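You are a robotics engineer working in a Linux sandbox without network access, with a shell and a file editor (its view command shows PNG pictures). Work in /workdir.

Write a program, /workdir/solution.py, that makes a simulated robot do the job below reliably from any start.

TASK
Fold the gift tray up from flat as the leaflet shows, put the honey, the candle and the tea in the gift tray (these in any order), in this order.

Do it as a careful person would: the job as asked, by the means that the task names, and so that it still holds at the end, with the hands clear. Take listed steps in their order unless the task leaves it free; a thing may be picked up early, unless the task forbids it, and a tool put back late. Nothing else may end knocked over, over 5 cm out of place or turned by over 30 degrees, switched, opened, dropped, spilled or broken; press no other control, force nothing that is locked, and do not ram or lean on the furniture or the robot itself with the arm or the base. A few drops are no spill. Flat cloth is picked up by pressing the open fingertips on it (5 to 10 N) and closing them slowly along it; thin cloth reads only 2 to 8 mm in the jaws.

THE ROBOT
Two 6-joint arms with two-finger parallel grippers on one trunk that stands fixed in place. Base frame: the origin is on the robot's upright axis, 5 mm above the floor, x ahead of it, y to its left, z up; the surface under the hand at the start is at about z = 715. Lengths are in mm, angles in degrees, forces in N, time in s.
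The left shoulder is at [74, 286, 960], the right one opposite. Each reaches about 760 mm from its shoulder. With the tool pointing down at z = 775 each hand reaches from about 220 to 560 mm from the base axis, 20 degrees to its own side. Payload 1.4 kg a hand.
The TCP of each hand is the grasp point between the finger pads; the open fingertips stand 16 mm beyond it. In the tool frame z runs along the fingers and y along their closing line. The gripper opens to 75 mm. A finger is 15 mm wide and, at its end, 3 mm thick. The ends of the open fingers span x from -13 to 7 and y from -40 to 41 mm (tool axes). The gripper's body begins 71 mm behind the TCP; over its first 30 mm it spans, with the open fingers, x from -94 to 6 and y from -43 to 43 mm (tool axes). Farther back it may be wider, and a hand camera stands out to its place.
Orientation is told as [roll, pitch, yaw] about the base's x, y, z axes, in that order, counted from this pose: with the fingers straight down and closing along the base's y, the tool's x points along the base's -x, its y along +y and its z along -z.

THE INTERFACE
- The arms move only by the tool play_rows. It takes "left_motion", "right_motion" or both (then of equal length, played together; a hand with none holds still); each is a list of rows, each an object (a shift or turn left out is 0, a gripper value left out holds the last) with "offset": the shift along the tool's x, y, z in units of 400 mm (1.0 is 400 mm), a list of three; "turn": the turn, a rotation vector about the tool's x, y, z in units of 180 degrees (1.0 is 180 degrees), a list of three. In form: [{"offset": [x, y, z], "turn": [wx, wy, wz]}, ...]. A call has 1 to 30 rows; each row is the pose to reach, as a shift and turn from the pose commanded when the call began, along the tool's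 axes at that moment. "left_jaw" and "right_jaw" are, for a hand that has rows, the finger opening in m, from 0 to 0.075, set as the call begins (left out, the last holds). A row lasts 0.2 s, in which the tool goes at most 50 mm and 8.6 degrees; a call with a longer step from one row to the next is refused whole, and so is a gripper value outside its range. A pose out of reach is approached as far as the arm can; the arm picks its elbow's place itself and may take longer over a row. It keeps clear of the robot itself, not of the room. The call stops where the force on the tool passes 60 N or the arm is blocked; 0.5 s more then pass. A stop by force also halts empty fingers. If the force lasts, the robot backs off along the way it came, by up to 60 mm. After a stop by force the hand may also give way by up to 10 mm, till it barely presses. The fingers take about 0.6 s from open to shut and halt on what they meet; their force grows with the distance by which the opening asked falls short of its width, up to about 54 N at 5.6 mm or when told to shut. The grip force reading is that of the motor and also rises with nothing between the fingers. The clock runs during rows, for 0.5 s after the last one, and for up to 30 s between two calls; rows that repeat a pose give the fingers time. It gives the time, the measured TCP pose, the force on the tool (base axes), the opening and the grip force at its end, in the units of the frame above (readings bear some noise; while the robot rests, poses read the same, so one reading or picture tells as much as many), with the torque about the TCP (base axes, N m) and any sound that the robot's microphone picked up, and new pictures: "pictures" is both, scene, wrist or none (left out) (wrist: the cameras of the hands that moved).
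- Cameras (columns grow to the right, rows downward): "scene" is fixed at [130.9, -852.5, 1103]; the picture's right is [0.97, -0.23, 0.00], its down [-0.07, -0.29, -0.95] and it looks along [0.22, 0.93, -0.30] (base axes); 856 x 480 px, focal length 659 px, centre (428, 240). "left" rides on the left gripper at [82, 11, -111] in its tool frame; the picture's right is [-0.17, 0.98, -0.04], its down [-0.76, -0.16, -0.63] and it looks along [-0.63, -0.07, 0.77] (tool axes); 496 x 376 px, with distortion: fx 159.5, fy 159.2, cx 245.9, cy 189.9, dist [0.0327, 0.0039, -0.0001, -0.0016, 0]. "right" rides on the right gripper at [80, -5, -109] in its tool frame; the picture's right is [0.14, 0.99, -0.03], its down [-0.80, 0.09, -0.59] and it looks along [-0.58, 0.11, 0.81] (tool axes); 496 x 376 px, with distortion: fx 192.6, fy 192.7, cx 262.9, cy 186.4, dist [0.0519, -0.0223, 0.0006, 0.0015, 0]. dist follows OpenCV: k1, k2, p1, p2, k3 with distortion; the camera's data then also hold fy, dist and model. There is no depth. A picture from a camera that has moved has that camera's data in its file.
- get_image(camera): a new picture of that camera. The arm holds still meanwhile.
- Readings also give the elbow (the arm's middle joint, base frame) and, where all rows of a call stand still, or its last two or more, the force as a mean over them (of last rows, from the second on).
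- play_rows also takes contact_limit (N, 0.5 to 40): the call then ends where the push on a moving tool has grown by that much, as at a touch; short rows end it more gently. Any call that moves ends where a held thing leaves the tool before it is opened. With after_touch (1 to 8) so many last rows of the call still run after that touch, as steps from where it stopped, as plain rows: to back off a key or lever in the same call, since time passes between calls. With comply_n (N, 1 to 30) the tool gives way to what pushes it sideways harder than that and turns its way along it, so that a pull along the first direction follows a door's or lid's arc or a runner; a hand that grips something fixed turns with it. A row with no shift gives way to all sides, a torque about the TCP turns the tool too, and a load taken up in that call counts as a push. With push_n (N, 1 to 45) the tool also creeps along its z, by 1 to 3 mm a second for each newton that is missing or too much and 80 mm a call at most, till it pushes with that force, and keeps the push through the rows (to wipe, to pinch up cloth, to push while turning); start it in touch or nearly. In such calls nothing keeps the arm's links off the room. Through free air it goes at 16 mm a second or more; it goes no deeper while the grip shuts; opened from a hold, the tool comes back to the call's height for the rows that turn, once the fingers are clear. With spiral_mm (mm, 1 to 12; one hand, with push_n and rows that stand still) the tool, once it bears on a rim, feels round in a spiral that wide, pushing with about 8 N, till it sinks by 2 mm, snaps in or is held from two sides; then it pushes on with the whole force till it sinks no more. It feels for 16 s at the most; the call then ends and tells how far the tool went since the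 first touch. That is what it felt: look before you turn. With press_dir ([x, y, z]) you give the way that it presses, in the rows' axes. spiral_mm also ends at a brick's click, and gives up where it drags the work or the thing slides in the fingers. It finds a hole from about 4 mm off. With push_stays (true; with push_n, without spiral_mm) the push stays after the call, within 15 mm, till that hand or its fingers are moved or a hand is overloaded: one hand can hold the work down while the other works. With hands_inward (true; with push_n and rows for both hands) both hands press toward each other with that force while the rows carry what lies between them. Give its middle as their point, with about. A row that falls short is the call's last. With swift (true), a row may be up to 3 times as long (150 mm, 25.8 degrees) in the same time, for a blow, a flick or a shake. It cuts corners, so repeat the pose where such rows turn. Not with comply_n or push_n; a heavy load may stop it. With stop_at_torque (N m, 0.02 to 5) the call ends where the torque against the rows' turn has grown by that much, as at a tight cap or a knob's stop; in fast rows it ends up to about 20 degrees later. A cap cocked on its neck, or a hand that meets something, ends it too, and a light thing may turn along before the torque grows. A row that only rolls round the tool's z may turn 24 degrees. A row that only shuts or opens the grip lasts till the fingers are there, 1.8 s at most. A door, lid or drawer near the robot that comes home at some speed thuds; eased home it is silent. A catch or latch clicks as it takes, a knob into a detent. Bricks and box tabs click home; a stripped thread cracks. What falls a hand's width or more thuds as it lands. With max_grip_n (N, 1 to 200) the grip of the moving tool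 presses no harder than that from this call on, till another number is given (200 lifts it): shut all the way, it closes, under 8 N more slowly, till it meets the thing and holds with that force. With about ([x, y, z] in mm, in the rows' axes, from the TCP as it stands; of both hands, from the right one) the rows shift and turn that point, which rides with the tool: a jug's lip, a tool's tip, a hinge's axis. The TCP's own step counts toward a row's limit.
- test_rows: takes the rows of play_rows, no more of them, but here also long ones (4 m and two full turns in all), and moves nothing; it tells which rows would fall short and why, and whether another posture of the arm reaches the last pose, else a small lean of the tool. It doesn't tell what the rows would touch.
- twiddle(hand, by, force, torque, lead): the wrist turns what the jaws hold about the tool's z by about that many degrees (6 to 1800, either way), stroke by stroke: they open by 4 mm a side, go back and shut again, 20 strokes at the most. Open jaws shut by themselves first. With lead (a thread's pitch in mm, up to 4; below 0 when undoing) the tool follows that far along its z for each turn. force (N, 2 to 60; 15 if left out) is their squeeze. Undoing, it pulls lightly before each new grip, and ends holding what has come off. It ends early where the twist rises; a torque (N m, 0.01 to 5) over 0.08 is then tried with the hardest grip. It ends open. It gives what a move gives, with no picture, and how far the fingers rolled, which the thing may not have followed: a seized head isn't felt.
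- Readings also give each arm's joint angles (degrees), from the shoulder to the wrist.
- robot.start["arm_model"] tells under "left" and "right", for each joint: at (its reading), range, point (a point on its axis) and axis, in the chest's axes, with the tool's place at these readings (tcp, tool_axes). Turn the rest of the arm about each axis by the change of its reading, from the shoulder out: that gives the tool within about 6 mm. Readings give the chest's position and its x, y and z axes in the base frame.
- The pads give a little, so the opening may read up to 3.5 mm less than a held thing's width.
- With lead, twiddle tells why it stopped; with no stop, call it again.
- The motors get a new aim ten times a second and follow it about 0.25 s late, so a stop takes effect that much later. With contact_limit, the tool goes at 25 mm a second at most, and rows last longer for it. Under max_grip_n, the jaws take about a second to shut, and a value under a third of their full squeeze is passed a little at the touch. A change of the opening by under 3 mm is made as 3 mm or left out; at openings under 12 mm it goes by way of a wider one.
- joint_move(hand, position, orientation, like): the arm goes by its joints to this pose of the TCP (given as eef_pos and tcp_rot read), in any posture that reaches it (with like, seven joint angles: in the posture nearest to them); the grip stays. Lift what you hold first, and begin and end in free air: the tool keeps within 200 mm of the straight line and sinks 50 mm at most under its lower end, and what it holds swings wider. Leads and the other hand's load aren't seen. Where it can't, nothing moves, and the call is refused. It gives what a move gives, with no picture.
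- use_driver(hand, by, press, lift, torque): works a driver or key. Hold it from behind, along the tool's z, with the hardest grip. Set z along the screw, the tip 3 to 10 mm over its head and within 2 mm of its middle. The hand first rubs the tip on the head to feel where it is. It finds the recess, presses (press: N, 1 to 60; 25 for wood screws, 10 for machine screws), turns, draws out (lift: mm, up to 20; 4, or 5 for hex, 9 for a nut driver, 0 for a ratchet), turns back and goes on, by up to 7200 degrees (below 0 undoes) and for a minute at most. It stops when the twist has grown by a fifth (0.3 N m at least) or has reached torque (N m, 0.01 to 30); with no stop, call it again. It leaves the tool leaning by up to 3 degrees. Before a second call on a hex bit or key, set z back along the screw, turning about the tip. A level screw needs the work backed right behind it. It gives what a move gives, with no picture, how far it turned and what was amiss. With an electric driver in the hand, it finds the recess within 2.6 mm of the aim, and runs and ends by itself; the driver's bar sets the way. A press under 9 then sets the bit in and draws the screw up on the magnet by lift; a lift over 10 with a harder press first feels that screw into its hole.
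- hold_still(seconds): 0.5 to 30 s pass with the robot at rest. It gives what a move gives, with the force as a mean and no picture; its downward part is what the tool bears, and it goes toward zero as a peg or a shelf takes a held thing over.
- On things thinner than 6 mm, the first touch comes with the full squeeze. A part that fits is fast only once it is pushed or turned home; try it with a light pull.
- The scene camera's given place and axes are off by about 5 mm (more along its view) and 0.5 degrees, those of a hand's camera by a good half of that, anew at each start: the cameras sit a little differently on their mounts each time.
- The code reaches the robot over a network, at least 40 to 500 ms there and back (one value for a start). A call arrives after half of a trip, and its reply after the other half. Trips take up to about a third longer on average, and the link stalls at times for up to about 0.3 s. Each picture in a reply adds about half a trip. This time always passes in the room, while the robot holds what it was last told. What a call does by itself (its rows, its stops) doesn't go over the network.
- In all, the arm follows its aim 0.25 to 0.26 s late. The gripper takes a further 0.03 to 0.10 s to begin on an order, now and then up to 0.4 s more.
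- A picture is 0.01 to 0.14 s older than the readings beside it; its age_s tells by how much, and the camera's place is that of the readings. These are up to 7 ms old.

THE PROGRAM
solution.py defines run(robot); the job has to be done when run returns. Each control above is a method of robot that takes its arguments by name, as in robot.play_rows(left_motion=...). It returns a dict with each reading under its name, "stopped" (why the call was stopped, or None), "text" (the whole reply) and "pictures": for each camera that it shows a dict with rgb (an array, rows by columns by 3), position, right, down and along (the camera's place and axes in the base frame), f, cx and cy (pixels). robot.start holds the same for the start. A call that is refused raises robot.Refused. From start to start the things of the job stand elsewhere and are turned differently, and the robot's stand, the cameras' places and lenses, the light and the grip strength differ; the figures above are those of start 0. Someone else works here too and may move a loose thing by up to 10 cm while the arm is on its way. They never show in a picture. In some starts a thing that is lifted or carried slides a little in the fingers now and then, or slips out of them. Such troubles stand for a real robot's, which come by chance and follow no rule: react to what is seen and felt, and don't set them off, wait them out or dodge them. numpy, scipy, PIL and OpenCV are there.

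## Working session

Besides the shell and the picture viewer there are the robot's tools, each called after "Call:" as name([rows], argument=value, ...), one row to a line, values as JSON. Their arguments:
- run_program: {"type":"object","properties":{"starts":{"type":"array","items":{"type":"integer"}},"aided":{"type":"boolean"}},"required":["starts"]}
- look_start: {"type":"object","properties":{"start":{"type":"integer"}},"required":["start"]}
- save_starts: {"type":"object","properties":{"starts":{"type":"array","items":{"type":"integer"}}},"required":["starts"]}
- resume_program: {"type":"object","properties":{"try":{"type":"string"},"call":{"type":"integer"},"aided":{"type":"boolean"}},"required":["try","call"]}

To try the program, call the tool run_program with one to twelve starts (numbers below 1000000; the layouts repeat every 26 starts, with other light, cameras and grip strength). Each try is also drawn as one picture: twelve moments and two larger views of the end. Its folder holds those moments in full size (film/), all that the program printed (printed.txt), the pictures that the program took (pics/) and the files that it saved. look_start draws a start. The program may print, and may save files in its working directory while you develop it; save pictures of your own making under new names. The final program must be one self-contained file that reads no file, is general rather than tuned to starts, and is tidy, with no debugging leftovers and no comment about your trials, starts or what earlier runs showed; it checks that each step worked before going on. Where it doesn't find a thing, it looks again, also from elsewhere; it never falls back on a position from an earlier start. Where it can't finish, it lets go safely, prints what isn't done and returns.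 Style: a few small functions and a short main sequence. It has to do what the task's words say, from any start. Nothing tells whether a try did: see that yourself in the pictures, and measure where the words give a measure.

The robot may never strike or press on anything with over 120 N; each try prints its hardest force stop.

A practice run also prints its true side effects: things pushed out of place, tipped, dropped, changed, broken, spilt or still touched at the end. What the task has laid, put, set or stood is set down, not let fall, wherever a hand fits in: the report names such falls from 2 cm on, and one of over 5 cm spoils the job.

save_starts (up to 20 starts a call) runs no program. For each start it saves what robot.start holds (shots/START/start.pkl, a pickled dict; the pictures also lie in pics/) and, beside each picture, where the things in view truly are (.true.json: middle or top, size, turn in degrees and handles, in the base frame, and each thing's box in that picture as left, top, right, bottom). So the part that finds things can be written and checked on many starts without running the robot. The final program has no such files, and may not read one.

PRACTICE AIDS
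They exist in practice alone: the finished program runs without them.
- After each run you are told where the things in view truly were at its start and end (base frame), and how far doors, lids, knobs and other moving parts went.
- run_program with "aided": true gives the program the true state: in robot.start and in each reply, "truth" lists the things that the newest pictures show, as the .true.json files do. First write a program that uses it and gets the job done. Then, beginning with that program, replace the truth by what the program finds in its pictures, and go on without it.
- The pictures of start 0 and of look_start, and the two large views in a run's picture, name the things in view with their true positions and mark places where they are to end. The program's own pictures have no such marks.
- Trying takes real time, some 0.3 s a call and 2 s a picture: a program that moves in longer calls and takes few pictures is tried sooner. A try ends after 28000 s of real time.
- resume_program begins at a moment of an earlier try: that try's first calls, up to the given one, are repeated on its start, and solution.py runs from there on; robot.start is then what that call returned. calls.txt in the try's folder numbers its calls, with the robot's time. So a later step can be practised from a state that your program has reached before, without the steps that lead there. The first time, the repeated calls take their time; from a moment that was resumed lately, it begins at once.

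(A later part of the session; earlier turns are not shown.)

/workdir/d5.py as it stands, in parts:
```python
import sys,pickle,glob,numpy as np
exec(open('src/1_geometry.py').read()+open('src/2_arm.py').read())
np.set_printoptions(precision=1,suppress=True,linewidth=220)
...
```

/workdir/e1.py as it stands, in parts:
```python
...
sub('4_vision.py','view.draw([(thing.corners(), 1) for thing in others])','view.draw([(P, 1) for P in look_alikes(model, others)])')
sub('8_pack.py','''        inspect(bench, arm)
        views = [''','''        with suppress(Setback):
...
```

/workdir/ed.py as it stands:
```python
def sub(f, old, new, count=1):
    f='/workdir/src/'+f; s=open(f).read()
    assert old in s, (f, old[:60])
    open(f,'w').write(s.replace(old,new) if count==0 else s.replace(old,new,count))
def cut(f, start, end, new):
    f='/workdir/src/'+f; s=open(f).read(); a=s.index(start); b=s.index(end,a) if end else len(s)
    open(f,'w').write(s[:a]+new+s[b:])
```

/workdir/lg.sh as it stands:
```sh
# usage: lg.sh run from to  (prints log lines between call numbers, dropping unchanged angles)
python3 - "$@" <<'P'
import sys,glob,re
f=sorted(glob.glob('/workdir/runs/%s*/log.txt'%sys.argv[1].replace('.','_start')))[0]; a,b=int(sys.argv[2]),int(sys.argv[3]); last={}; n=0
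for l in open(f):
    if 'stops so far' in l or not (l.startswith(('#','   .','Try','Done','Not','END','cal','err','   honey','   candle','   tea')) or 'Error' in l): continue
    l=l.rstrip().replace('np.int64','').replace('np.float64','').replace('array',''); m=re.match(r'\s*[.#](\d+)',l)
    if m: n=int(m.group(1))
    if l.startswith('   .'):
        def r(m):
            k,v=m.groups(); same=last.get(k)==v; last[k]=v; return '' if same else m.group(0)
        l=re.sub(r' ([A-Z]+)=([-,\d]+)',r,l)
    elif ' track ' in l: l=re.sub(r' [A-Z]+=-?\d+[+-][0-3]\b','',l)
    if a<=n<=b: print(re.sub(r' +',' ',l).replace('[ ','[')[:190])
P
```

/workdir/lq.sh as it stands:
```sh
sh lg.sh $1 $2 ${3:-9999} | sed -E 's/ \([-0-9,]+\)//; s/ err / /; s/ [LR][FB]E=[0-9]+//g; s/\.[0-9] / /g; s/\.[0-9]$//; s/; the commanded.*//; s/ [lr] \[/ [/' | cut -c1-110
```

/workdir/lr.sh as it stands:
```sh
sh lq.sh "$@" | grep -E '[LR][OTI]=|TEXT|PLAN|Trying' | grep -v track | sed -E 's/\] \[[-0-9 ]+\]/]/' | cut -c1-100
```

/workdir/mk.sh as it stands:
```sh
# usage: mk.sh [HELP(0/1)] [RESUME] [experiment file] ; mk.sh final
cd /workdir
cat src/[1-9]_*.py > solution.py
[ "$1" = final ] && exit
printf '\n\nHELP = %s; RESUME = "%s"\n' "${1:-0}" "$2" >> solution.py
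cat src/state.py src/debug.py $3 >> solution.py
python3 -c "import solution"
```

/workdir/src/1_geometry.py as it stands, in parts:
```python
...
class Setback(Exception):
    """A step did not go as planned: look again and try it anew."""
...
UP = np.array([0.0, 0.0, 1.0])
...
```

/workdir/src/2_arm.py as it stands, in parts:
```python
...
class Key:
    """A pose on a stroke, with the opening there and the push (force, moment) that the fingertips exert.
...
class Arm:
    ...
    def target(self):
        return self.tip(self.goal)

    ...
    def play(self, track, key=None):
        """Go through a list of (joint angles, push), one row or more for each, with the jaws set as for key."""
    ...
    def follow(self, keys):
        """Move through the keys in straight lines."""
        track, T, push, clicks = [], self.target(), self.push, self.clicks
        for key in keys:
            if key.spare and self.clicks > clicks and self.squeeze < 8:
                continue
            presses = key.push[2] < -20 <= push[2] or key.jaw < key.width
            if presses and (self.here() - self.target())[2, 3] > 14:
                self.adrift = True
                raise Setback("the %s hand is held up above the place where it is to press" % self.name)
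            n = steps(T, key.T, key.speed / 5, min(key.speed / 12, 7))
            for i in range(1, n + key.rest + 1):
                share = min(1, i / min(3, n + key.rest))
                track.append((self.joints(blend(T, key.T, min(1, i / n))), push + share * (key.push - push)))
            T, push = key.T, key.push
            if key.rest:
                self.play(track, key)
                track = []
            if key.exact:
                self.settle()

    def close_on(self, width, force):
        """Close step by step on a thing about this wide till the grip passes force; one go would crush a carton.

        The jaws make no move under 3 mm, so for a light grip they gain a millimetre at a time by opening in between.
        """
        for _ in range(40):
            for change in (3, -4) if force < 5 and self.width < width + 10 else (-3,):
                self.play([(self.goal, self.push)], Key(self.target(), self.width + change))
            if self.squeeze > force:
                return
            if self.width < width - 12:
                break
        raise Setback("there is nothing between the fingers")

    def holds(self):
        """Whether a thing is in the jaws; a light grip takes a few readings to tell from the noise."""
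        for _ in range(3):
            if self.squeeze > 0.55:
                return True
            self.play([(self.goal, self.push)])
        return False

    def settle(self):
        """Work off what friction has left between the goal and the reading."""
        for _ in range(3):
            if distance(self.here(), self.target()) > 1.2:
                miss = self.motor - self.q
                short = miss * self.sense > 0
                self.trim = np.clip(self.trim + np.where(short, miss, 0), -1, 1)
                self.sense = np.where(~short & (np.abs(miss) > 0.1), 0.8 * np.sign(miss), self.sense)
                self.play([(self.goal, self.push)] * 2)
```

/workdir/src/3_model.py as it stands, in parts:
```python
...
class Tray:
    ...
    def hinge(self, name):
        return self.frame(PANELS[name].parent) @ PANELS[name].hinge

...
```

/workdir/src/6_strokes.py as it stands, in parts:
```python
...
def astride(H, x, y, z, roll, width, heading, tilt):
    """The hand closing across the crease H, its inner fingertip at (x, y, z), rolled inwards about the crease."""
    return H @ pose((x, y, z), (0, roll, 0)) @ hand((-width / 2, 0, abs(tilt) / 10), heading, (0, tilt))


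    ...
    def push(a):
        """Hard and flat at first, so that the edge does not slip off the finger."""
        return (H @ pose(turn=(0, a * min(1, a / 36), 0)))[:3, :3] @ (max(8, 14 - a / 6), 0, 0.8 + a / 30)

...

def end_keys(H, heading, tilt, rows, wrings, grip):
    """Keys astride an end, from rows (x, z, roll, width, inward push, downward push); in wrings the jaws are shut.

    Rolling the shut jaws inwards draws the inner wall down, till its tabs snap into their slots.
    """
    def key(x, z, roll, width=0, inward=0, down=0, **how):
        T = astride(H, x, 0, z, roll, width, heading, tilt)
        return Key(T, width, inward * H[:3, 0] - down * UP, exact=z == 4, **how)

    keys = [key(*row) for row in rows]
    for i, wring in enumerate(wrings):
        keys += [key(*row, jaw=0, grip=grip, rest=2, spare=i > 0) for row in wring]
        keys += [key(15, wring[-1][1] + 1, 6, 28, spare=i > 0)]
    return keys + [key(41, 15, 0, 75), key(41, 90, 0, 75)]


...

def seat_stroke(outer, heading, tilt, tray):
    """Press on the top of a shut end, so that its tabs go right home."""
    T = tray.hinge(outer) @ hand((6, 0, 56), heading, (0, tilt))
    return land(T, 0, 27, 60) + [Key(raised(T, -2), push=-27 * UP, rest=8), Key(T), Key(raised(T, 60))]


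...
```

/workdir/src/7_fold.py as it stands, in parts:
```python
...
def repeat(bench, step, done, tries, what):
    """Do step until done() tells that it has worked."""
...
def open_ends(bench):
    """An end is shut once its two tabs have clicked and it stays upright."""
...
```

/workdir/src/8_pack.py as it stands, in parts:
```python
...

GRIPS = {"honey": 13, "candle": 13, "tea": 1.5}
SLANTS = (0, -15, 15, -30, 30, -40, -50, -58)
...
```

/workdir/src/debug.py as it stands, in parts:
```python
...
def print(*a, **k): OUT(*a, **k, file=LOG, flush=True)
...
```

```bash
cd /workdir && PYTHONPATH=. python3 - <<'E'
from ed import *
cut('6_strokes.py','def end_keys(','def seat_stroke(','''# Rows of the strokes astride an end: x, z, roll, width, inward push, downward push.
TUCK = [(37, 40, -12, 46), (36, 20, 0, 42), (25, 12, 0, 28), (27, 10, 16, 39)]
WRING = [(23, 11, 16, 34), (18, 12, 8, 25), (10, 13, 0, 12), (9, 12, 8, 15, 0, 5), (9, 12, 14, 20, 0, 9),
         (9, 12, 18, 23, 0, 10), (9, 12, 18, 23)]


def end_keys(H, heading, tilt, rounds):
    """Keys from rounds of (rows, rows of a wring, grip); the rounds after the first are spare.

    A wring rolls the shut jaws inwards, which draws the inner wall down till its tabs snap into their slots.
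    """
    def key(x, z, roll, width=0, inward=0, down=0, **how):
        T = astride(H, x, 0, z, roll, width, heading, tilt)
        return Key(T, width, inward * H[:3, 0] - down * UP, exact=z == 4, **how)

    keys = []
    for i, (rows, wring, grip) in enumerate(rounds):
        keys += [key(*row, spare=i > 0) for row in rows]
        keys += [key(*row, jaw=0, grip=grip, rest=2, spare=i > 0) for row in wring]
        keys += [key(15, wring[-1][1] + 1, 6, 28, spare=i > 0)]
    return keys + [key(41, 15, 0, 75), key(41, 90, 0, 75)]


def end_stroke(outer, heading, tilt, lean, tray):
    """Scoop a lifted end flap up and over the ears, tuck it down inside and wring it."""
    scoop = [(-122, 85, -12), (-122, 45, -12), (-122, 4, -12), (-102, 5, -20), (-82, 26, -lean),
             (-60, 12, -lean, 0, 2.5, 0.5), (-52, 28, -lean, 0, 2.2, 1.2), (-36, 46, -28, 15, 0.9, 1.2)]
    over = [(-24, 63, -28, 45), (-10, 75, -28, 54), (8, 78, -28, 64), (24, 70, -28, 60), (33, 56, -22, 46)]
    return end_keys(tray.hinge(outer), heading, tilt, [(scoop + over + TUCK, WRING, 28), ([], WRING[2:], 28)])


def force_stroke(outer, heading, tilt, lean, roll, height, tray):
    """Raise an end that has sprung open again and press its top down; wring it hard near the top, then low down."""
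    scoop = [(-100, 85, -12), (-100, 45, -12), (-100, 4, -12), (-72, 6, -lean), (-50, 6, -lean), (-42, 20, -45),
             (-31, 34, -50)]
    over = [(-13, 55, -50, 55), (4, 76, -50, 55), (28, 74, -44, 48), (29, 66, -50, 48, 4)]
    press = [(20, 50, -50, width, 11, down) for width, down in ((27, 6), (27, 20), (27, 35), (21, 35), (21, 12))]
    tuck = [(21, 54, -50, 36, 3), (24, 42, -25, 29, 2), (19, height, 0, 27)]
    wring = [(9, height, a, 10 + a / 3, 0, 0.9 * a) for a in np.linspace(0, roll, 5)] + [(9, height, roll, 16, 0, 9)]
    return end_keys(tray.hinge(outer), heading, tilt, [(scoop + over + press + tuck, wring, 200), (TUCK, WRING, 28)])


''')
E
cat > dev/exp_loop.py <<'E'
def experiment(b):
    turns = cycle(list(b.tabs))
    print(b.tabs)
    try: repeat(b, partial(close_end, b, turns), lambda: not open_ends(b), 4, "close both ends")
    except GivenUp as e: print('Not done', e)
E
ls runs/124_start65/*.pkl | xargs -n1 basename | tr '\n' ' '; sh mk.sh 0 124_start65/s513 dev/exp_loop.py
```

```text
data.pkl record.pkl s112.pkl s132.pkl s156.pkl s172.pkl s200.pkl s217.pkl s247.pkl s270.pkl s291.pkl s300.pkl s323.pkl s374.pkl s396.pkl s43.pkl s448.pkl s467.pkl s489.pkl s500.pkl s513.pkl s558.pkl s629.pkl s63.pkl s675.pkl s719.pkl s765.pkl s80.pkl s800.pkl s835.pkl s869.pkl s904.pkl s939.pkl 
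```

Call:
resume_program(try="124_start65", call=513, aided=true)

```text
start 65: the program ran to its end; ended at 1340 s after 266 calls; force stops 0; side effects: gift is still touched; picture: runs/128_start65/film.png
truly, at the start (base frame, mm): gift tray middle [333.0, -120.0, 723.0], turned -105.0 degrees; honey middle [413.0, 233.0, 752.0], turned 98.0 degrees; gift tray inside top [337.0, -121.0, 724.0], turned -105.0 degrees; candle middle [504.0, -275.0, 755.0], turned 85.0 degrees; tea middle [456.0, -394.0, 760.0], turned -35.0 degrees; gift tray left front ear middle [277.0, 28.0, 723.0], turned to 0.0 degrees (shut 90.0, open 0.0); gift tray left outer wall middle [366.0, 6.0, 723.0], turned to 0.0 degrees (shut 90.0, open 0.0); gift tray left wall top middle [373.0, 35.0, 723.0], turned to 0.0 degrees (shut 90.0, open 0.0); gift tray left inner wall middle [381.0, 63.0, 723.0], turned to 0.0 degrees (shut 90.0, open 0.0); gift tray front wall middle [243.0, -97.0, 723.0], turned to 0.0 degrees (shut 90.0, open 0.0); gift tray right back ear middle [389.0, -269.0, 723.0], turned to 0.0 degrees (shut 90.0, open 0.0); gift tray right wall top middle [293.0, -275.0, 723.0], turned to 0.0 degrees (shut 90.0, open 0.0); gift tray right inner wall middle [285.0, -303.0, 723.0], turned to 0.0 degrees (shut 90.0, open 0.0); gift tray right outer wall middle [300.0, -246.0, 723.0], turned to 0.0 degrees (shut 90.0, open 0.0); gift tray left back ear middle [454.0, -18.0, 723.0], turned to 0.0 degrees (shut 90.0, open 0.0); gift tray right front ear middle [211.0, -222.0, 723.0], turned to 0.0 degrees (shut 90.0, open 0.0)
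truly, at the end (base frame, mm): gift tray middle [359.0, -35.0, 723.0], turned -92.0 degrees; honey middle [413.0, 233.0, 752.0], turned 98.0 degrees; gift tray inside top [363.0, -35.0, 724.0], turned -92.0 degrees; candle middle [504.0, -275.0, 755.0], turned 85.0 degrees; tea middle [456.0, -394.0, 760.0], turned -35.0 degrees; gift tray left inner wall middle [361.0, 62.0, 749.0], turned to 88.7 degrees (shut 90.0, open 0.0); gift tray left outer wall middle [361.0, 69.0, 749.0], turned to 89.5 degrees (shut 90.0, open 0.0); gift tray left wall top middle [361.0, 65.0, 776.0], turned to 90.6 degrees (shut 90.0, open 0.0); gift tray back wall middle [425.0, -37.0, 749.0], turned to 91.0 degrees (shut 90.0, open 0.0); gift tray front wall middle [293.0, -33.0, 749.0], turned to 91.4 degrees (shut 90.0, open 0.0); gift tray right front ear middle [319.0, -136.0, 747.0], turned to 84.9 degrees (shut 90.0, open 0.0); gift tray right back ear middle [392.0, -138.0, 747.0], turned to 85.4 degrees (shut 90.0, open 0.0); gift tray right inner wall middle [354.0, -193.0, 757.0], turned to 8.1 degrees (shut 90.0, open 0.0); gift tray right outer wall middle [355.0, -165.0, 723.0], turned to 1.4 degrees (shut 90.0, open 0.0); gift tray right wall top middle [354.0, -192.0, 727.0], turned to 78.8 degrees (shut 90.0, open 0.0); leaflet middle [724.0, -104.0, 841.0], turned -98.0 degrees
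truly, parts that move: gift tray left front ear turns from 90 (shut) to 0 (open) degrees: 0 at the start, -62 to 153 on the way, 89.6 at the end; gift tray left outer wall turns from 90 (shut) to 0 (open) degrees: 0 at the start, 0 to 90.6 on the way, 89.5 at the end; gift tray left wall top turns from 90 (shut) to 0 (open) degrees: 0 at the start, 0 to 99.3 on the way, 90.6 at the end; gift tray left inner wall turns from 90 (shut) to 0 (open) degrees: 0 at the start, 0 to 110.8 on the way, 88.7 at the end; gift tray front wall turns from 90 (shut) to 0 (open) degrees: 0 at the start, 0 to 155.6 on the way, 91.4 at the end; gift tray right back ear turns from 90 (shut) to 0 (open) degrees: 0 at the start, -50.8 to 154.8 on the way, 85.4 at the end; gift tray right wall top turns from 90 (shut) to 0 (open) degrees: 0 at the start, 0 to 156.7 on the way, 78.8 at the end; gift tray right inner wall turns from 90 (shut) to 0 (open) degrees: 0 at the start, -3.5 to 25.2 on the way, 8.1 at the end
Not done close both ends
END calls 779 time 1340.1 cpu 38
```

```bash
cd /workdir; sh lr.sh 128.65 513 800 | head -120
```

```text
#513 t936 PLAN 0 l hold_stroke [] + 1 r end_stroke ['right outer', -90, 20, 35]
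 .514 [-93 -289 201] F [3 1 0] w 0 g 42 FW=88 BW=88 LO=89 LT=93 LI=85 RT=34
 .536 [5 -192 29] F [-2 0 1] w 0 g 42 RO=1 RT=44 RI=3
 .537 [-1 -164 15] F [0 -3 2] w 0 g 42 RO=3 RT=60 RI=6
 .538 [0 -161 24] F [2 -4 -3] w 0 g 42 RO=13 RT=56 RI=4
 .539 [-1 -154 40] F [-1 -3 -1] w 14 g 0 BW=85 RO=35 RT=57
 .540 [3 -159 51] F [-1 -2 -1] w 44 g 0 RO=40 RT=60 RI=5
 .541 [3 -145 64] F [0 -2 -2] w 53 g 0 RO=44 RT=68 RI=8
 .542 [3 -127 66] F [1 -3 -1] w 63 g 0 RO=50 RT=75 RI=9
 .543 [3 -115 59] F [0 -4 4] w 60 g 0 BW=86 RO=33 RT=70 RI=5
 .544 [3 -101 52] F [-3 -5 4] w 45 g 0 BW=87 RO=43 RT=107 RI=6
 .545 [3 -105 42] F [-2 -5 6] w 46 g 1 RO=34 RT=113 RI=5
 .546 [3 -113 27] F [-2 -7 4] w 42 g 2 BW=88 RO=20 RT=120
#547 TEXT stopped in row 2 (right hand): the held thing left the tool
 .548 [3 -123 19] F [0 -10 6] w 28 g 5 BW=89 LI=86 RO=6 RT=126 RI=3
 .549 [1 -101 22] F [-2 -4 3] w 38 g 1 RO=15 RT=137 RI=5
 .550 [0 -109 24] F [3 1 2] w 15 g 6 RT=139 RI=6
 .551 [1 -109 28] F [0 1 8] w 9 g 26 RO=-1 RT=140 RI=5
 .553 [1 -106 29] F [-2 -2 15] w 8 g 33 RT=141
 .554 [2 -104 30] F [-3 -1 19] w 7 g 29 RT=142
 .556 [3 -101 30] F [-1 -2 4] w 3 g 30 RO=1 RT=143
 .557 [-3 -109 18] F [2 1 2] w 28 g 1 RT=144 RI=6
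 .558 [-3 -112 21] F [-1 0 8] w 18 g 25 RO=-6 RT=149 RI=2
 .559 [-3 -108 21] F [-2 -2 12] w 16 g 24 RO=-4
 .560 [-2 -104 20] F [-1 -1 13] w 16 g 24 RT=150
 .562 [-1 -101 25] F [-2 0 3] w 6 g 25 RT=149 RI=4
 .563 [-4 -107 18] F [2 0 1] w 28 g 1 RT=145 RI=5
 .564 [-3 -105 18] F [1 0 0] w 74 g 0 RT=124 RI=2
 .565 [-1 -99 92] F [0 1 -1] w 74 g 0 FW=89 RO=9 RI=1
#577 t1026 PLAN 1 l grip_stroke ['front wall', 0, -90, 0]
#593 t1075 PLAN 0 l hold_stroke [] + 0 r force_stroke ['right outer', -90, 0, 42, 24, 39]
 .605 [-1 -203 86] F [0 0 2] w 0 g 38 RT=89
 .615 [-4 -152 16] F [2 -3 -2] w 0 g 38 RO=13 RT=90
 .616 [-4 -139 32] F [2 -2 -1] w 0 g 38 RO=19 RT=106
 .617 [-4 -136 35] F [2 -2 -2] w 55 g 0 RT=108 RI=2
 .618 [-3 -119 54] F [2 -2 -2] w 55 g 0 RI=1
 .619 [-2 -94 60] F [2 -1 -1] w 48 g 0 RT=123 RI=3
 .620 [-1 -91 59] F [0 -6 6] w 48 g 0 RO=22 RT=127
 .621 [-6 -79 44] F [0 -1 2] w 27 g 0 RO=6 RI=4
 .622 [-3 -78 43] F [2 -2 20] w 25 g 0 RO=5 RT=129
 .624 [-2 -78 42] F [0 -3 29] w 19 g 0 RO=6
 .626 [-4 -86 49] F [-1 1 -2] w 35 g 0 BW=90 RT=122
 .627 [1 -83 42] F [0 0 -1] w 28 g 0 RO=4 RT=89 RI=1
 .647 [-3 -105 17] F [2 2 -1] w 28 g 0 RO=3
 .648 [-2 -102 15] F [2 3 -1] w 74 g 0 RT=83
#651 t1157 PLAN 1 l hold_stroke [] + 1 r hoist_stroke ['right outer', -90, 0, 20]
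 .659 [0 -123 83] F [-3 -12 -5] w 2 g 20 z11 tilt8 FW=84 BW=84 LT=91 LI=88 RO=23 RI=-3
 .660 [-1 -139 64] F [3 1 -7] w 2 g 19 z1 tilt2 LT=90 RO=25 RI=-2
 .661 [1 -134 71] F [1 0 -1] w 44 g 0 FW=87 BW=86 RO=9
#664 t1181 PLAN 0 l hold_stroke [] + 0 r force_stroke ['right outer', -90, 0, 42, 18, 43]
 .665 [-1 -202 85] F [3 0 -1] w 0 g 39 RT=80
 .675 [-4 -151 13] F [2 -1 -2] w 0 g 38 RO=15
 .676 [-3 -138 30] F [1 -2 -3] w 0 g 39 RT=107 RI=1
 .677 [-3 -136 33] F [1 -1 -2] w 55 g 0 RO=14 RT=110 RI=2
 .678 [1 -119 54] F [4 -3 -2] w 55 g 0 RO=15 RT=105 RI=1
 .679 [0 -97 57] F [0 -3 -1] w 48 g 0 RO=19 RT=121 RI=3
 .680 [1 -93 58] F [-1 -7 7] w 48 g 0 BW=88 RO=24 RT=126 RI=2
 .681 [0 -83 47] F [0 -6 7] w 27 g 0 RO=23 RT=136 RI=4
 .682 [-6 -73 24] F [1 9 6] w 26 g 0 RT=149 RI=7
 .683 [-5 -76 18] F [1 10 25] w 25 g 0 RT=156 RI=13
 .684 [0 -78 18] F [1 7 17] w 22 g 13 RT=146 RI=25
#685 TEXT stopped in row 4 (right hand): the held thing left the tool
 .686 [-2 -84 24] F [2 2 -3] w 20 g 0 RT=149 RI=20
 .687 [3 -90 45] F [-1 1 -2] w 36 g 0 RT=150 RI=19
 .689 [0 -98 43] F [-2 -2 0] w 26 g 0 RI=18
 .692 [0 -100 31] F [-3 -2 1] w 0 g 42 RI=17
 .695 [0 -96 25] F [1 0 -2] w 0 g 42 RT=149
 .696 [-2 -108 46] F [3 2 0] w 28 g 0 RO=8 RT=109 RI=10
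 .697 [-3 -95 34] F [3 1 -1] w 46 g 0 RT=126 RI=12
 .698 [-4 -91 22] F [-3 -2 2] w 42 g 0 RO=5 RT=136 RI=13
 .699 [-3 -98 15] F [0 0 4] w 28 g 0 RT=144 RI=14
 .700 [1 -94 16] F [-2 -2 1] w 39 g 0 RO=1 RT=137
 .701 [1 -105 19] F [1 1 0] w 15 g 6 RO=-1 RT=139
 .702 [1 -105 25] F [2 1 5] w 8 g 25 z0 tilt2 RO=-8
 .703 [1 -104 24] F [3 3 4] w 9 g 30 BW=90 RO=-5 RT=140
 .705 [2 -99 23] F [-2 -1 14] w 6 g 35 RT=138 RI=16
 .707 [0 -99 25] F [0 0 1] w 5 g 27 RO=-2
 .708 [-5 -112 17] F [3 1 0] w 28 g 1 RT=132 RI=13
 .709 [-3 -108 15] F [2 2 0] w 74 g 0 RT=105 RI=10
 .710 [0 -103 90] F [-1 0 -2] w 74 g 0 FW=90 RO=5
#722 t1259 PLAN 0 l hold_stroke [] + 0 r force_stroke ['right outer', -90, 0, 42, 24, 43]
 .737 [-1 -204 85] F [3 0 -2] w 0 g 40 RT=91
 .743 [-4 -150 15] F [2 -2 -3] w 0 g 40 RO=12 RT=94
 .744 [-5 -137 31] F [1 -2 -3] w 0 g 39 RO=13 RT=102
 .745 [-6 -135 32] F [1 -2 -1] w 54 g 0 RT=104
 .746 [-3 -118 53] F [3 -3 -1] w 55 g 0 RO=14 RT=101
 .747 [-2 -93 58] F [3 -2 -1] w 47 g 0 RT=118 RI=12
 .748 [-2 -86 53] F [0 -1 3] w 47 g 0 RO=11 RT=130
 .749 [-7 -77 42] F [1 0 2] w 27 g 0 RT=119
 .750 [-4 -77 43] F [1 0 18] w 25 g 0 RT=120
 .752 [-4 -77 41] F [1 -1 28] w 18 g 0 RO=1
 .754 [-1 -84 53] F [0 1 -2] w 36 g 0 RT=107 RI=11
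 .755 [1 -82 40] F [1 -1 -2] w 29 g 0 RT=91 RI=10
 .776 [-1 -102 15] F [2 1 -1] w 74 g 0 RT=78 RI=8
```

```bash
cd /workdir && PYTHONPATH=. python3 - <<'E'
from ed import *
cut('6_strokes.py','def end_stroke(','def force_stroke(','''def end_stroke(outer, heading, tilt, lean, tray):
    """Scoop a lifted end flap upright, pushing close to its top crease; bend it over the ears, tuck it in, wring it."""
    scoop = [(-122, 85, -12), (-122, 45, -12), (-122, 4, -12), (-102, 5, -20), (-82, 26, -lean),
             (-60, 12, -lean, 0, 2.5, 0.5), (-52, 28, -lean, 0, 2.2, 1.2), (-36, 46, -28, 15, 1.2, 1.2),
             (-20, 57, -28, 30, 2, 0.5), (0, 63, -28, 45, 3)]
    over = [(11, 74, -28, 54), (24, 70, -26, 54), (33, 56, -20, 45)]
    return end_keys(tray.hinge(outer), heading, tilt, [(scoop + over + TUCK, WRING, 28), ([], WRING[2:], 28)])


''')
E
sh mk.sh 0 124_start65/s513 dev/exp_loop.py
```

```text
(no output)
```

Call:
resume_program(try="124_start65", call=513, aided=true)

```text
start 65: the program ran to its end; ended at 1179 s after 145 calls; force stops 0; side effects: none; picture: runs/129_start65/film.png
truly, at the start (base frame, mm): gift tray middle [333.0, -120.0, 723.0], turned -105.0 degrees; honey middle [413.0, 233.0, 752.0], turned 98.0 degrees; gift tray inside top [337.0, -121.0, 724.0], turned -105.0 degrees; candle middle [504.0, -275.0, 755.0], turned 85.0 degrees; tea middle [456.0, -394.0, 760.0], turned -35.0 degrees; gift tray left front ear middle [277.0, 28.0, 723.0], turned to 0.0 degrees (shut 90.0, open 0.0); gift tray left outer wall middle [366.0, 6.0, 723.0], turned to 0.0 degrees (shut 90.0, open 0.0); gift tray left wall top middle [373.0, 35.0, 723.0], turned to 0.0 degrees (shut 90.0, open 0.0); gift tray left inner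 wall middle [381.0, 63.0, 723.0], turned to 0.0 degrees (shut 90.0, open 0.0); gift tray front wall middle [243.0, -97.0, 723.0], turned to 0.0 degrees (shut 90.0, open 0.0); gift tray right back ear middle [389.0, -269.0, 723.0], turned to 0.0 degrees (shut 90.0, open 0.0); gift tray right wall top middle [293.0, -275.0, 723.0], turned to 0.0 degrees (shut 90.0, open 0.0); gift tray right inner wall middle [285.0, -303.0, 723.0], turned to 0.0 degrees (shut 90.0, open 0.0); gift tray right outer wall middle [300.0, -246.0, 723.0], turned to 0.0 degrees (shut 90.0, open 0.0); gift tray left back ear middle [454.0, -18.0, 723.0], turned to 0.0 degrees (shut 90.0, open 0.0); gift tray right front ear middle [211.0, -222.0, 723.0], turned to 0.0 degrees (shut 90.0, open 0.0)
truly, at the end (base frame, mm): gift tray middle [390.0, 8.0, 723.0], turned -93.0 degrees; honey middle [413.0, 233.0, 752.0], turned 98.0 degrees; gift tray inside top [394.0, 8.0, 724.0], turned -93.0 degrees; candle middle [504.0, -275.0, 755.0], turned 85.0 degrees; tea middle [456.0, -394.0, 760.0], turned -35.0 degrees; gift tray right wall top middle [384.0, -92.0, 775.0], turned to 95.1 degrees (shut 90.0, open 0.0); gift tray right inner wall middle [385.0, -88.0, 749.0], turned to 85.4 degrees (shut 90.0, open 0.0); gift tray right outer wall middle [384.0, -95.0, 749.0], turned to 89.5 degrees (shut 90.0, open 0.0); gift tray right back ear middle [422.0, -94.0, 748.0], turned to 89.6 degrees (shut 90.0, open 0.0); gift tray right front ear middle [347.0, -90.0, 748.0], turned to 89.6 degrees (shut 90.0, open 0.0); gift tray back wall middle [457.0, 5.0, 749.0], turned to 89.1 degrees (shut 90.0, open 0.0); gift tray front wall middle [323.0, 12.0, 749.0], turned to 89.3 degrees (shut 90.0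, open 0.0); gift tray left wall top middle [395.0, 108.0, 776.0], turned to 92.1 degrees (shut 90.0, open 0.0); gift tray left inner wall middle [395.0, 105.0, 749.0], turned to 87.1 degrees (shut 90.0, open 0.0); gift tray left outer wall middle [395.0, 112.0, 749.0], turned to 89.5 degrees (shut 90.0, open 0.0); gift tray left front ear middle [358.0, 110.0, 748.0], turned to 89.6 degrees (shut 90.0, open 0.0)
truly, parts that move: gift tray left front ear turns from 90 (shut) to 0 (open) degrees: 0 at the start, 0 to 89.6 on the way, 89.6 at the end; gift tray left outer wall turns from 90 (shut) to 0 (open) degrees: 0 at the start, 0 to 89.5 on the way, 89.5 at the end; gift tray left wall top turns from 90 (shut) to 0 (open) degrees: 0 at the start, 0 to 93.5 on the way, 92.1 at the end; gift tray left inner wall turns from 90 (shut) to 0 (open) degrees: 0 at the start, 0 to 87.1 on the way, 87.1 at the end; gift tray front wall turns from 90 (shut) to 0 (open) degrees: 0 at the start, 0 to 89.3 on the way, 89.3 at the end; gift tray right back ear turns from 90 (shut) to 0 (open) degrees: 0 at the start, 0 to 93 on the way, 89.6 at the end; gift tray right wall top turns from 90 (shut) to 0 (open) degrees: 0 at the start, 0 to 99.7 on the way, 95.1 at the end; gift tray right inner wall turns from 90 (shut) to 0 (open) degrees: 0 at the start, -0.3 to 109 on the way, 85.4 at the end
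END calls 658 time 1179.1 cpu 24
```

```bash
cd /workdir; sh lg.sh 129.65 533 600 | sed -E 's/ \([-0-9,]+\)//; s/ [LR][FB]E=[0-9]+//g' | cut -c1-110 | head -50
```

```text
 .533 r [0 -226 7] err [0 -1 0] F [-2 1 1] w 0.0 g 42.8
 .534 r [-1 -208 8] err [-1 -2 -1] F [-1 0 1] w 0.0 g 42.6
 .535 r [3 -192 28] err [3 -6 -1] F [-2 -1 1] w 0.0 g 42.4 RO=1 RT=44 RI=2
 .536 r [-1 -164 15] err [-1 0 0] F [1 -3 3] w 0.0 g 43.1 RO=4 RT=60 RI=6
 .537 r [-2 -160 25] err [-2 -4 -6] F [3 -4 -3] w 0.0 g 42.5 RO=17 RT=52 RI=3
 .538 r [-2 -154 39] err [-2 -7 -6] F [-1 -4 -2] w 14.8 g 0.0 BW=85 RO=37 RT=53
 .539 r [-1 -147 47] err [-1 -10 -6] F [-1 -4 -1] w 29.6 g 0.1 BW=84 LT=92 LI=87 RO=49 RT=60 RI=4
 .540 r [-1 -120 57] err [-1 4 1] F [0 -1 -2] w 44.5 g 0.0 BW=86 RO=81 RT=46 RI=3
 .541 r [2 -115 67] err [2 2 3] F [1 0 -2] w 54.3 g 0.0 RO=79 RT=47
 .542 r [1 -103 64] err [1 1 2] F [-4 -1 2] w 54.3 g 0.0 BW=87 RO=87 RT=49
 .543 r [2 -91 55] err [2 1 3] F [-3 -3 3] w 45.2 g 0.0 RO=90 RT=66 RI=7
 .544 r [3 -85 44] err [3 4 5] F [-2 -2 3] w 45.2 g 0.2 RT=87 RI=9
 .545 r [5 -82 31] err [5 6 7] F [-3 -2 4] w 42.6 g 0.7 RT=99 RI=20
 .546 r [6 -91 24] err [7 2 8] F [-1 0 6] w 27.7 g 2.5 RI=46
 .547 r [5 -90 20] err [5 4 1] F [-1 -3 1] w 39.1 g 2.1 RI=49
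 .548 r [6 -94 21] err [6 2 2] F [3 -1 1] w 30.0 g 23.7 RT=97 RI=59
 .549 r [6 -94 22] err [6 4 5] F [1 -1 3] w 23.2 g 27.2 RT=96 RI=60
 .550 r [6 -96 24] err [6 4 7] F [1 -1 4] w 19.0 g 27.1 RO=89 RT=97 RI=61
 .551 r [6 -93 24] err [6 8 8] F [-3 -5 12] w 20.5 g 30.4 RO=90 RT=92 RI=67
 .552 r [6 -94 24] err [6 10 6] F [-3 -7 16] w 23.9 g 29.8 RT=91 RI=68
 .553 r [6 -94 24] err [6 10 5] F [-1 -7 16] w 26.2 g 29.3 RT=90 RI=69
 .554 r [5 -95 23] err [5 9 4] F [0 -5 1] w 26.2 g 29.6 RT=89 RI=71
 .555 r [5 -95 20] err [5 7 2] F [3 2 0] w 28.5 g 1.0 RO=88 RI=65
 .556 r [5 -96 21] err [5 3 5] F [1 1 1] w 17.1 g 26.6 RO=90 RT=81 RI=83
 .557 r [5 -95 22] err [5 7 6] F [-2 -6 11] w 18.2 g 28.7 RT=79 RI=85
 .558 r [6 -96 22] err [6 8 4] F [-3 -6 14] w 21.7 g 30.5 RT=78 RI=86
 .559 r [6 -96 22] err [6 8 3] F [-1 -7 15] w 23.6 g 31.1 RT=77 RI=88
 .560 r [4 -97 21] err [4 8 2] F [1 -5 0] w 23.6 g 30.8 RI=89
 .561 r [5 -96 20] err [5 6 3] F [2 2 -1] w 27.7 g 0.1 RO=88 RT=80 RI=77
 .562 r [1 -97 18] err [1 3 0] F [2 2 -1] w 74.9 g 0.0 RO=81 RT=66 RI=59
 .563 r [0 -98 94] err [0 2 1] F [1 0 -1] w 74.9 g 0.0 RO=52 RT=56 RI=50
 .564 r [-2 -84 129] err [-2 -1 -1] F [-4 -2 0] w 0.0 g 43.8
#565 track d[2.1 -0.8 0.2] 0.1 tilt0 BW=87+6-7 RI=50+9
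#565 t1012 STEP right outer
#565 t1012 PLAN 1.0 l grip_stroke ['front wall', 0, -90, 0]
 .566 r [-96 -291 203] err [-2 -1 0] F [4 0 0] w 0.0 g 44.1 RO=51
 .567 l [3 62 6] err [4 -3 2] F [-1 0 -2] w 0.0 g 42.8
 .568 l [3 64 97] err [3 -1 3] F [0 -1 -2] w 0.0 g 42.7
 .569 l [-67 1 100] err [-1 1 -2] F [-3 5 0] w 44.5 g 0.0
#570 track d[-0.7 0.6 1.1] 0.4 tilt0-8 RI=50+7
 .571 l [-66 1 98] err [1 1 -3] F [4 -6 0] w 44.5 g 0.1
 .572 l [-69 1 36] err [-2 1 -2] F [0 0 2] w 44.5 g 0.1
 .573 l [-65 0 38] err [1 0 0] F [-1 1 -2] w 44.5 g 0.1
 .574 l [-67 -1 39] err [-1 -1 0] F [1 -1 -2] w 44.5 g 0.1
 .575 l [-65 0 39] err [1 0 1] F [1 -3 -1] w 44.5 g 0.1
 .576 l [-65 0 39] err [2 0 1] F [2 -3 0] w 2.3 g 21.4 RO=50
 .577 l [-63 74 38] err [2 -5 1] F [1 -4 0] w 2.3 g 21.8 FW=89 RO=49 RT=55
 .578 l [-64 73 38] err [1 -6 0] F [-1 0 0] w 50.2 g 0.0
 .579 l [-65 80 29] err [0 1 -1] F [0 0 2] w 30.0 g 0.0
 .580 l [-63 79 70] err [1 0 1] F [1 0 -1] w 30.0 g 0.1
```

```bash
cd /workdir && sh lr.sh 129.65 581 660 | head -60
```

```text
#583 t1058 PLAN 0 l hold_stroke [] + 0 r force_stroke ['right outer', -90, 0, 42, 24, 39]
 .605 [-4 -134 31] F [3 -1 -2] w 55 g 0 RO=77
 .606 [-4 -116 55] F [2 0 -2] w 55 g 0 RO=52
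 .607 [-4 -94 58] F [-1 -2 -2] w 48 g 0 RO=82
 .608 [-5 -90 47] F [-1 -3 1] w 48 g 0 RO=90
 .609 [-4 -97 41] F [-1 -14 12] w 25 g 2 RT=63 RI=56
 .610 [-2 -96 35] F [-1 -11 22] w 27 g 9 RO=89 RT=98 RI=53
 .611 [-4 -96 31] F [0 -11 36] w 29 g 19 RI=55
 .612 [-3 -96 32] F [0 -9 33] w 27 g 42 RT=99 RI=58
 .613 [-3 -96 33] F [-2 -11 12] w 26 g 39 RT=98 RI=59
 .614 [-2 -96 39] F [-2 -2 -2] w 37 g 0 RO=84 RT=57 RI=50
 .615 [-3 -93 34] F [-3 -3 0] w 27 g 2 RO=90 RT=70 RI=60
 .616 [-3 -98 39] F [-4 -3 0] w 27 g 1 RO=85 RT=72 RI=63
 .617 [-2 -101 40] F [1 0 0] w 11 g 57 RO=90 RT=79 RI=86
 .619 [-2 -99 42] F [-2 -6 12] w 13 g 56 RT=78 RI=87
 .620 [-1 -99 42] F [-3 -7 18] w 15 g 57 RI=88
 .621 [-1 -98 43] F [1 -6 24] w 17 g 57 RT=77 RI=89
 .622 [-2 -100 41] F [1 -4 4] w 17 g 56 RT=76 RI=90
 .623 [-2 -101 44] F [4 3 0] w 28 g 0 BW=88 RO=84 RT=70 RI=61
 .624 [-1 -91 35] F [4 1 -1] w 46 g 0 RO=79 RT=64 RI=57
 .625 [-2 -89 23] F [-3 -3 2] w 42 g 0 RO=85 RT=74 RI=63
 .626 [-1 -96 15] F [0 0 3] w 26 g 0 RO=88 RT=83 RI=73
 .627 [-1 -97 12] F [-4 -5 -1] w 38 g 1 RO=90 RT=81 RI=75
 .628 [-1 -104 15] F [1 0 -2] w 23 g 17 RT=70 RI=101
 .629 [0 -103 16] F [1 -1 0] w 11 g 23 RT=71 RI=108
 .630 [1 -103 15] F [4 1 -1] w 8 g 24 RI=109
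 .631 [0 -102 15] F [-3 -6 7] w 10 g 30 RI=108
 .632 [0 -103 16] F [-1 -5 10] w 14 g 29 RT=73 RI=106
 .633 [0 -104 16] F [-3 -9 11] w 16 g 31 RT=75 RI=104
 .635 [-3 -104 14] F [3 3 -2] w 27 g 0 RO=89 RI=103
 .636 [-2 -102 15] F [3 3 -2] w 74 g 0 RT=76
 .637 [-1 -101 91] F [-1 0 -2] w 74 g 0 RI=102
#639 t1142 PLAN 1 r seat_stroke ['right outer', 0, 0]
 .640 [-89 -365 204] F [3 0 1] w 0 g 43 RT=77 RI=101
 .651 [1 -98 58] F [-1 -1 3] w 0 g 43 RT=78 RI=100
#652 TEXT heard: click, click
 .652 [1 -97 58] F [1 1 8] w 0 g 44 RT=80 RI=98
 .653 [1 -97 57] F [0 0 31] w 0 g 43 RT=95 RI=85
```

```bash
cd /workdir && PYTHONPATH=. python3 - <<'E'
from ed import *
cut('2_arm.py','    def holds(self):','    def settle(','''    def holds(self):
        """Whether a thing is in the jaws; a light grip takes a few readings, or closing a little, to tell."""
        for key in (None, None, Key(self.target(), self.width - 3)):
            if self.squeeze < 0.55:
                self.play([(self.goal, self.push)], key)
        return self.squeeze > 0.55

''')
sub('2_arm.py','''                break
        raise Setback("there is nothing''','''                break
        self.adrift = True
        raise Setback("there is nothing''')
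sub('8_pack.py','"tea": 1.5}','"tea": 1.15}')
sub('6_strokes.py','([], WRING[2:], 28)]','([], WRING[2:], 45)]')
E
sh mk.sh 0 124_start65/s513 dev/exp_loop.py
```

```text
(no output)
```

Call:
resume_program(try="124_start65", call=513, aided=true)

```text
start 65: the program ran to its end; ended at 1205 s after 156 calls; force stops 0; side effects: none; picture: runs/130_start65/film.png
truly, at the start (base frame, mm): gift tray middle [333.0, -120.0, 723.0], turned -105.0 degrees; honey middle [413.0, 233.0, 752.0], turned 98.0 degrees; gift tray inside top [337.0, -121.0, 724.0], turned -105.0 degrees; candle middle [504.0, -275.0, 755.0], turned 85.0 degrees; tea middle [456.0, -394.0, 760.0], turned -35.0 degrees; gift tray left front ear middle [277.0, 28.0, 723.0], turned to 0.0 degrees (shut 90.0, open 0.0); gift tray left outer wall middle [366.0, 6.0, 723.0], turned to 0.0 degrees (shut 90.0, open 0.0); gift tray left wall top middle [373.0, 35.0, 723.0], turned to 0.0 degrees (shut 90.0, open 0.0); gift tray left inner wall middle [381.0, 63.0, 723.0], turned to 0.0 degrees (shut 90.0, open 0.0); gift tray front wall middle [243.0, -97.0, 723.0], turned to 0.0 degrees (shut 90.0, open 0.0); gift tray right back ear middle [389.0, -269.0, 723.0], turned to 0.0 degrees (shut 90.0, open 0.0); gift tray right wall top middle [293.0, -275.0, 723.0], turned to 0.0 degrees (shut 90.0, open 0.0); gift tray right inner wall middle [285.0, -303.0, 723.0], turned to 0.0 degrees (shut 90.0, open 0.0); gift tray right outer wall middle [300.0, -246.0, 723.0], turned to 0.0 degrees (shut 90.0, open 0.0); gift tray left back ear middle [454.0, -18.0, 723.0], turned to 0.0 degrees (shut 90.0, open 0.0); gift tray right front ear middle [211.0, -222.0, 723.0], turned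 to 0.0 degrees (shut 90.0, open 0.0)
truly, at the end (base frame, mm): gift tray middle [389.0, 11.0, 723.0], turned -92.0 degrees; honey middle [413.0, 233.0, 752.0], turned 98.0 degrees; gift tray inside top [393.0, 11.0, 724.0], turned -92.0 degrees; candle middle [504.0, -275.0, 755.0], turned 85.0 degrees; tea middle [456.0, -394.0, 760.0], turned -35.0 degrees; gift tray right wall top middle [385.0, -89.0, 776.0], turned to 89.2 degrees (shut 90.0, open 0.0); gift tray right inner wall middle [385.0, -85.0, 750.0], turned to 90.1 degrees (shut 90.0, open 0.0); gift tray right outer wall middle [385.0, -93.0, 749.0], turned to 89.5 degrees (shut 90.0, open 0.0); gift tray front wall middle [323.0, 14.0, 749.0], turned to 89.7 degrees (shut 90.0, open 0.0); gift tray back wall middle [456.0, 8.0, 749.0], turned to 89.1 degrees (shut 90.0, open 0.0); gift tray left wall top middle [394.0, 111.0, 775.0], turned to 92.3 degrees (shut 90.0, open 0.0); gift tray left inner wall middle [393.0, 107.0, 749.0], turned to 87.0 degrees (shut 90.0, open 0.0); gift tray left outer wall middle [394.0, 114.0, 749.0], turned to 89.5 degrees (shut 90.0, open 0.0); leaflet middle [724.0, -104.0, 841.0], turned -98.0 degrees
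truly, parts that move: gift tray left front ear turns from 90 (shut) to 0 (open) degrees: 0 at the start, 0 to 89.6 on the way, 89.6 at the end; gift tray left outer wall turns from 90 (shut) to 0 (open) degrees: 0 at the start, 0 to 89.5 on the way, 89.5 at the end; gift tray left wall top turns from 90 (shut) to 0 (open) degrees: 0 at the start, 0 to 93.5 on the way, 92.3 at the end; gift tray left inner wall turns from 90 (shut) to 0 (open) degrees: 0 at the start, 0 to 87 on the way, 87 at the end; gift tray front wall turns from 90 (shut) to 0 (open) degrees: 0 at the start, 0 to 89.7 on the way, 89.7 at the end; gift tray right back ear turns from 90 (shut) to 0 (open) degrees: 0 at the start, 0 to 93 on the way, 89.6 at the end; gift tray right wall top turns from 90 (shut) to 0 (open) degrees: 0 at the start, 0 to 99.7 on the way, 89.2 at the end; gift tray right inner wall turns from 90 (shut) to 0 (open) degrees: 0 at the start, -0.3 to 111.9 on the way, 90.1 at the end
END calls 669 time 1204.4 cpu 25
```

```bash
cd /workdir; sh lr.sh 130.65 536 660 | head -60
```

```text
 .536 [-2 -160 25] F [3 -3 -3] w 0 g 42 RO=16 RT=53 RI=3
 .537 [-2 -155 39] F [-1 -3 -2] w 14 g 0 BW=85 RO=37 RT=51
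 .538 [-3 -150 44] F [-1 -5 -2] w 29 g 0 BW=84 LT=92 LI=86 RO=49 RT=58
 .539 [0 -119 57] F [0 -2 -2] w 45 g 0 BW=86 RO=83 RT=45 RI=2
 .540 [1 -116 66] F [1 0 -2] w 54 g 0 RO=81
 .541 [1 -105 63] F [-3 -2 3] w 54 g 0 BW=87 RO=87 RT=48 RI=3
 .542 [1 -93 55] F [-3 -2 3] w 45 g 0 RO=90 RT=67 RI=7
 .543 [3 -85 43] F [-3 -2 3] w 45 g 0 RT=88 RI=9
 .544 [5 -83 29] F [-2 -2 4] w 42 g 0 RT=99 RI=22
 .545 [6 -92 22] F [-1 0 6] w 26 g 2 RI=49
 .546 [4 -91 20] F [-1 -2 1] w 39 g 1 RI=50
 .547 [5 -95 22] F [2 -1 1] w 29 g 24 RT=97 RI=60
 .548 [4 -94 23] F [0 -1 3] w 23 g 25 RT=96
 .549 [5 -96 24] F [-1 1 5] w 19 g 26 RO=89 RI=62
 .550 [5 -94 24] F [-2 -6 12] w 20 g 30 RO=90 RT=92 RI=67
 .551 [5 -94 24] F [-2 -7 16] w 23 g 30 RT=91 RI=68
 .552 [5 -95 24] F [-1 -7 17] w 26 g 30 RT=90 RI=70
 .553 [4 -96 23] F [-1 -5 2] w 26 g 29 RT=89 RI=71
 .554 [4 -95 18] F [2 2 -2] w 27 g 1 RO=88 RT=88 RI=69
 .555 [4 -98 19] F [1 1 0] w 13 g 41 RO=90 RT=71 RI=99
 .556 [3 -97 21] F [-3 -8 10] w 14 g 44 RT=70 RI=101
 .557 [4 -98 21] F [-4 -11 14] w 16 g 56 RT=69 RI=103
 .558 [4 -101 21] F [-2 -9 15] w 14 g 50 RT=70 RI=109
 .560 [-2 -105 16] F [2 1 -1] w 28 g 0 RO=89 RT=69
 .561 [-2 -103 16] F [2 1 -1] w 74 g 0 RI=108
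#564 t1011 PLAN 1 r seat_stroke ['right outer', 0, 0]
 .577 [-1 -97 55] F [1 -1 30] w 0 g 41 RT=70 RI=107
#582 t1045 PLAN 1 l grip_stroke ['front wall', 0, -90, 0]
 .590 [-65 -1 41] F [1 -1 0] w 2 g 19 FW=89 RT=69
#597 t1087 PLAN 0 l hold_stroke [] + 0 r force_stroke ['right outer', -90, 0, 42, 24, 39]
 .621 [-3 -90 48] F [0 -4 1] w 48 g 1 RO=90 RT=56 RI=63
 .622 [-2 -97 39] F [0 -13 8] w 27 g 3 RT=66 RI=65
 .623 [0 -97 36] F [0 -12 24] w 28 g 10 RO=89 RT=96 RI=63
 .624 [-2 -97 33] F [0 -11 38] w 29 g 18 RT=98 RI=60
 .625 [-1 -97 34] F [-1 -10 35] w 27 g 53 RO=88
 .627 [1 -96 40] F [-1 -1 -2] w 36 g 1 RO=85 RT=57 RI=63
 .628 [0 -92 35] F [-2 -4 0] w 29 g 1 RO=90 RT=63 RI=66
 .629 [-1 -98 40] F [-3 -4 -1] w 26 g 1 RO=85 RT=65 RI=73
 .630 [1 -102 41] F [2 0 0] w 11 g 56 RO=90 RT=73 RI=95
 .632 [1 -100 42] F [-2 -7 12] w 12 g 57 RI=96
 .633 [1 -99 43] F [-1 -8 18] w 14 g 57 RT=72 RI=97
 .634 [2 -99 43] F [-1 -8 23] w 16 g 57 RI=98
 .635 [1 -101 42] F [3 -4 6] w 16 g 57 RT=71 RI=99
 .636 [-1 -100 44] F [3 4 0] w 28 g 0 RO=83 RT=64 RI=69
 .637 [-2 -92 37] F [4 2 0] w 46 g 0 RO=78 RT=58 RI=64
 .638 [-2 -89 23] F [-3 -3 2] w 41 g 0 RO=85 RT=66 RI=72
 .639 [0 -96 16] F [0 -1 4] w 26 g 0 RO=88 RT=75 RI=82
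 .640 [0 -97 13] F [-4 -5 -2] w 39 g 1 RO=90 RT=72 RI=83
 .641 [0 -107 16] F [2 -2 -1] w 18 g 19 LI=87 RT=69 RI=110
 .643 [2 -103 16] F [4 2 0] w 8 g 34 RT=68 RI=111
 .644 [1 -102 16] F [-3 -7 8] w 10 g 29 RT=69 RI=110
 .645 [1 -103 17] F [-4 -9 10] w 14 g 29 RT=70 RI=109
 .646 [1 -104 17] F [-1 -9 12] w 16 g 28 RT=72 RI=107
 .648 [0 -104 16] F [3 3 -2] w 27 g 0 RO=89 RT=73 RI=105
 .650 [-1 -100 93] F [0 0 -2] w 74 g 0 RT=74 RI=104
#652 t1170 PLAN 1 l seat_stroke ['right outer', 180, 10]
 .653 [-94 -367 206] F [4 1 0] w 0 g 40 RT=75 RI=103
```

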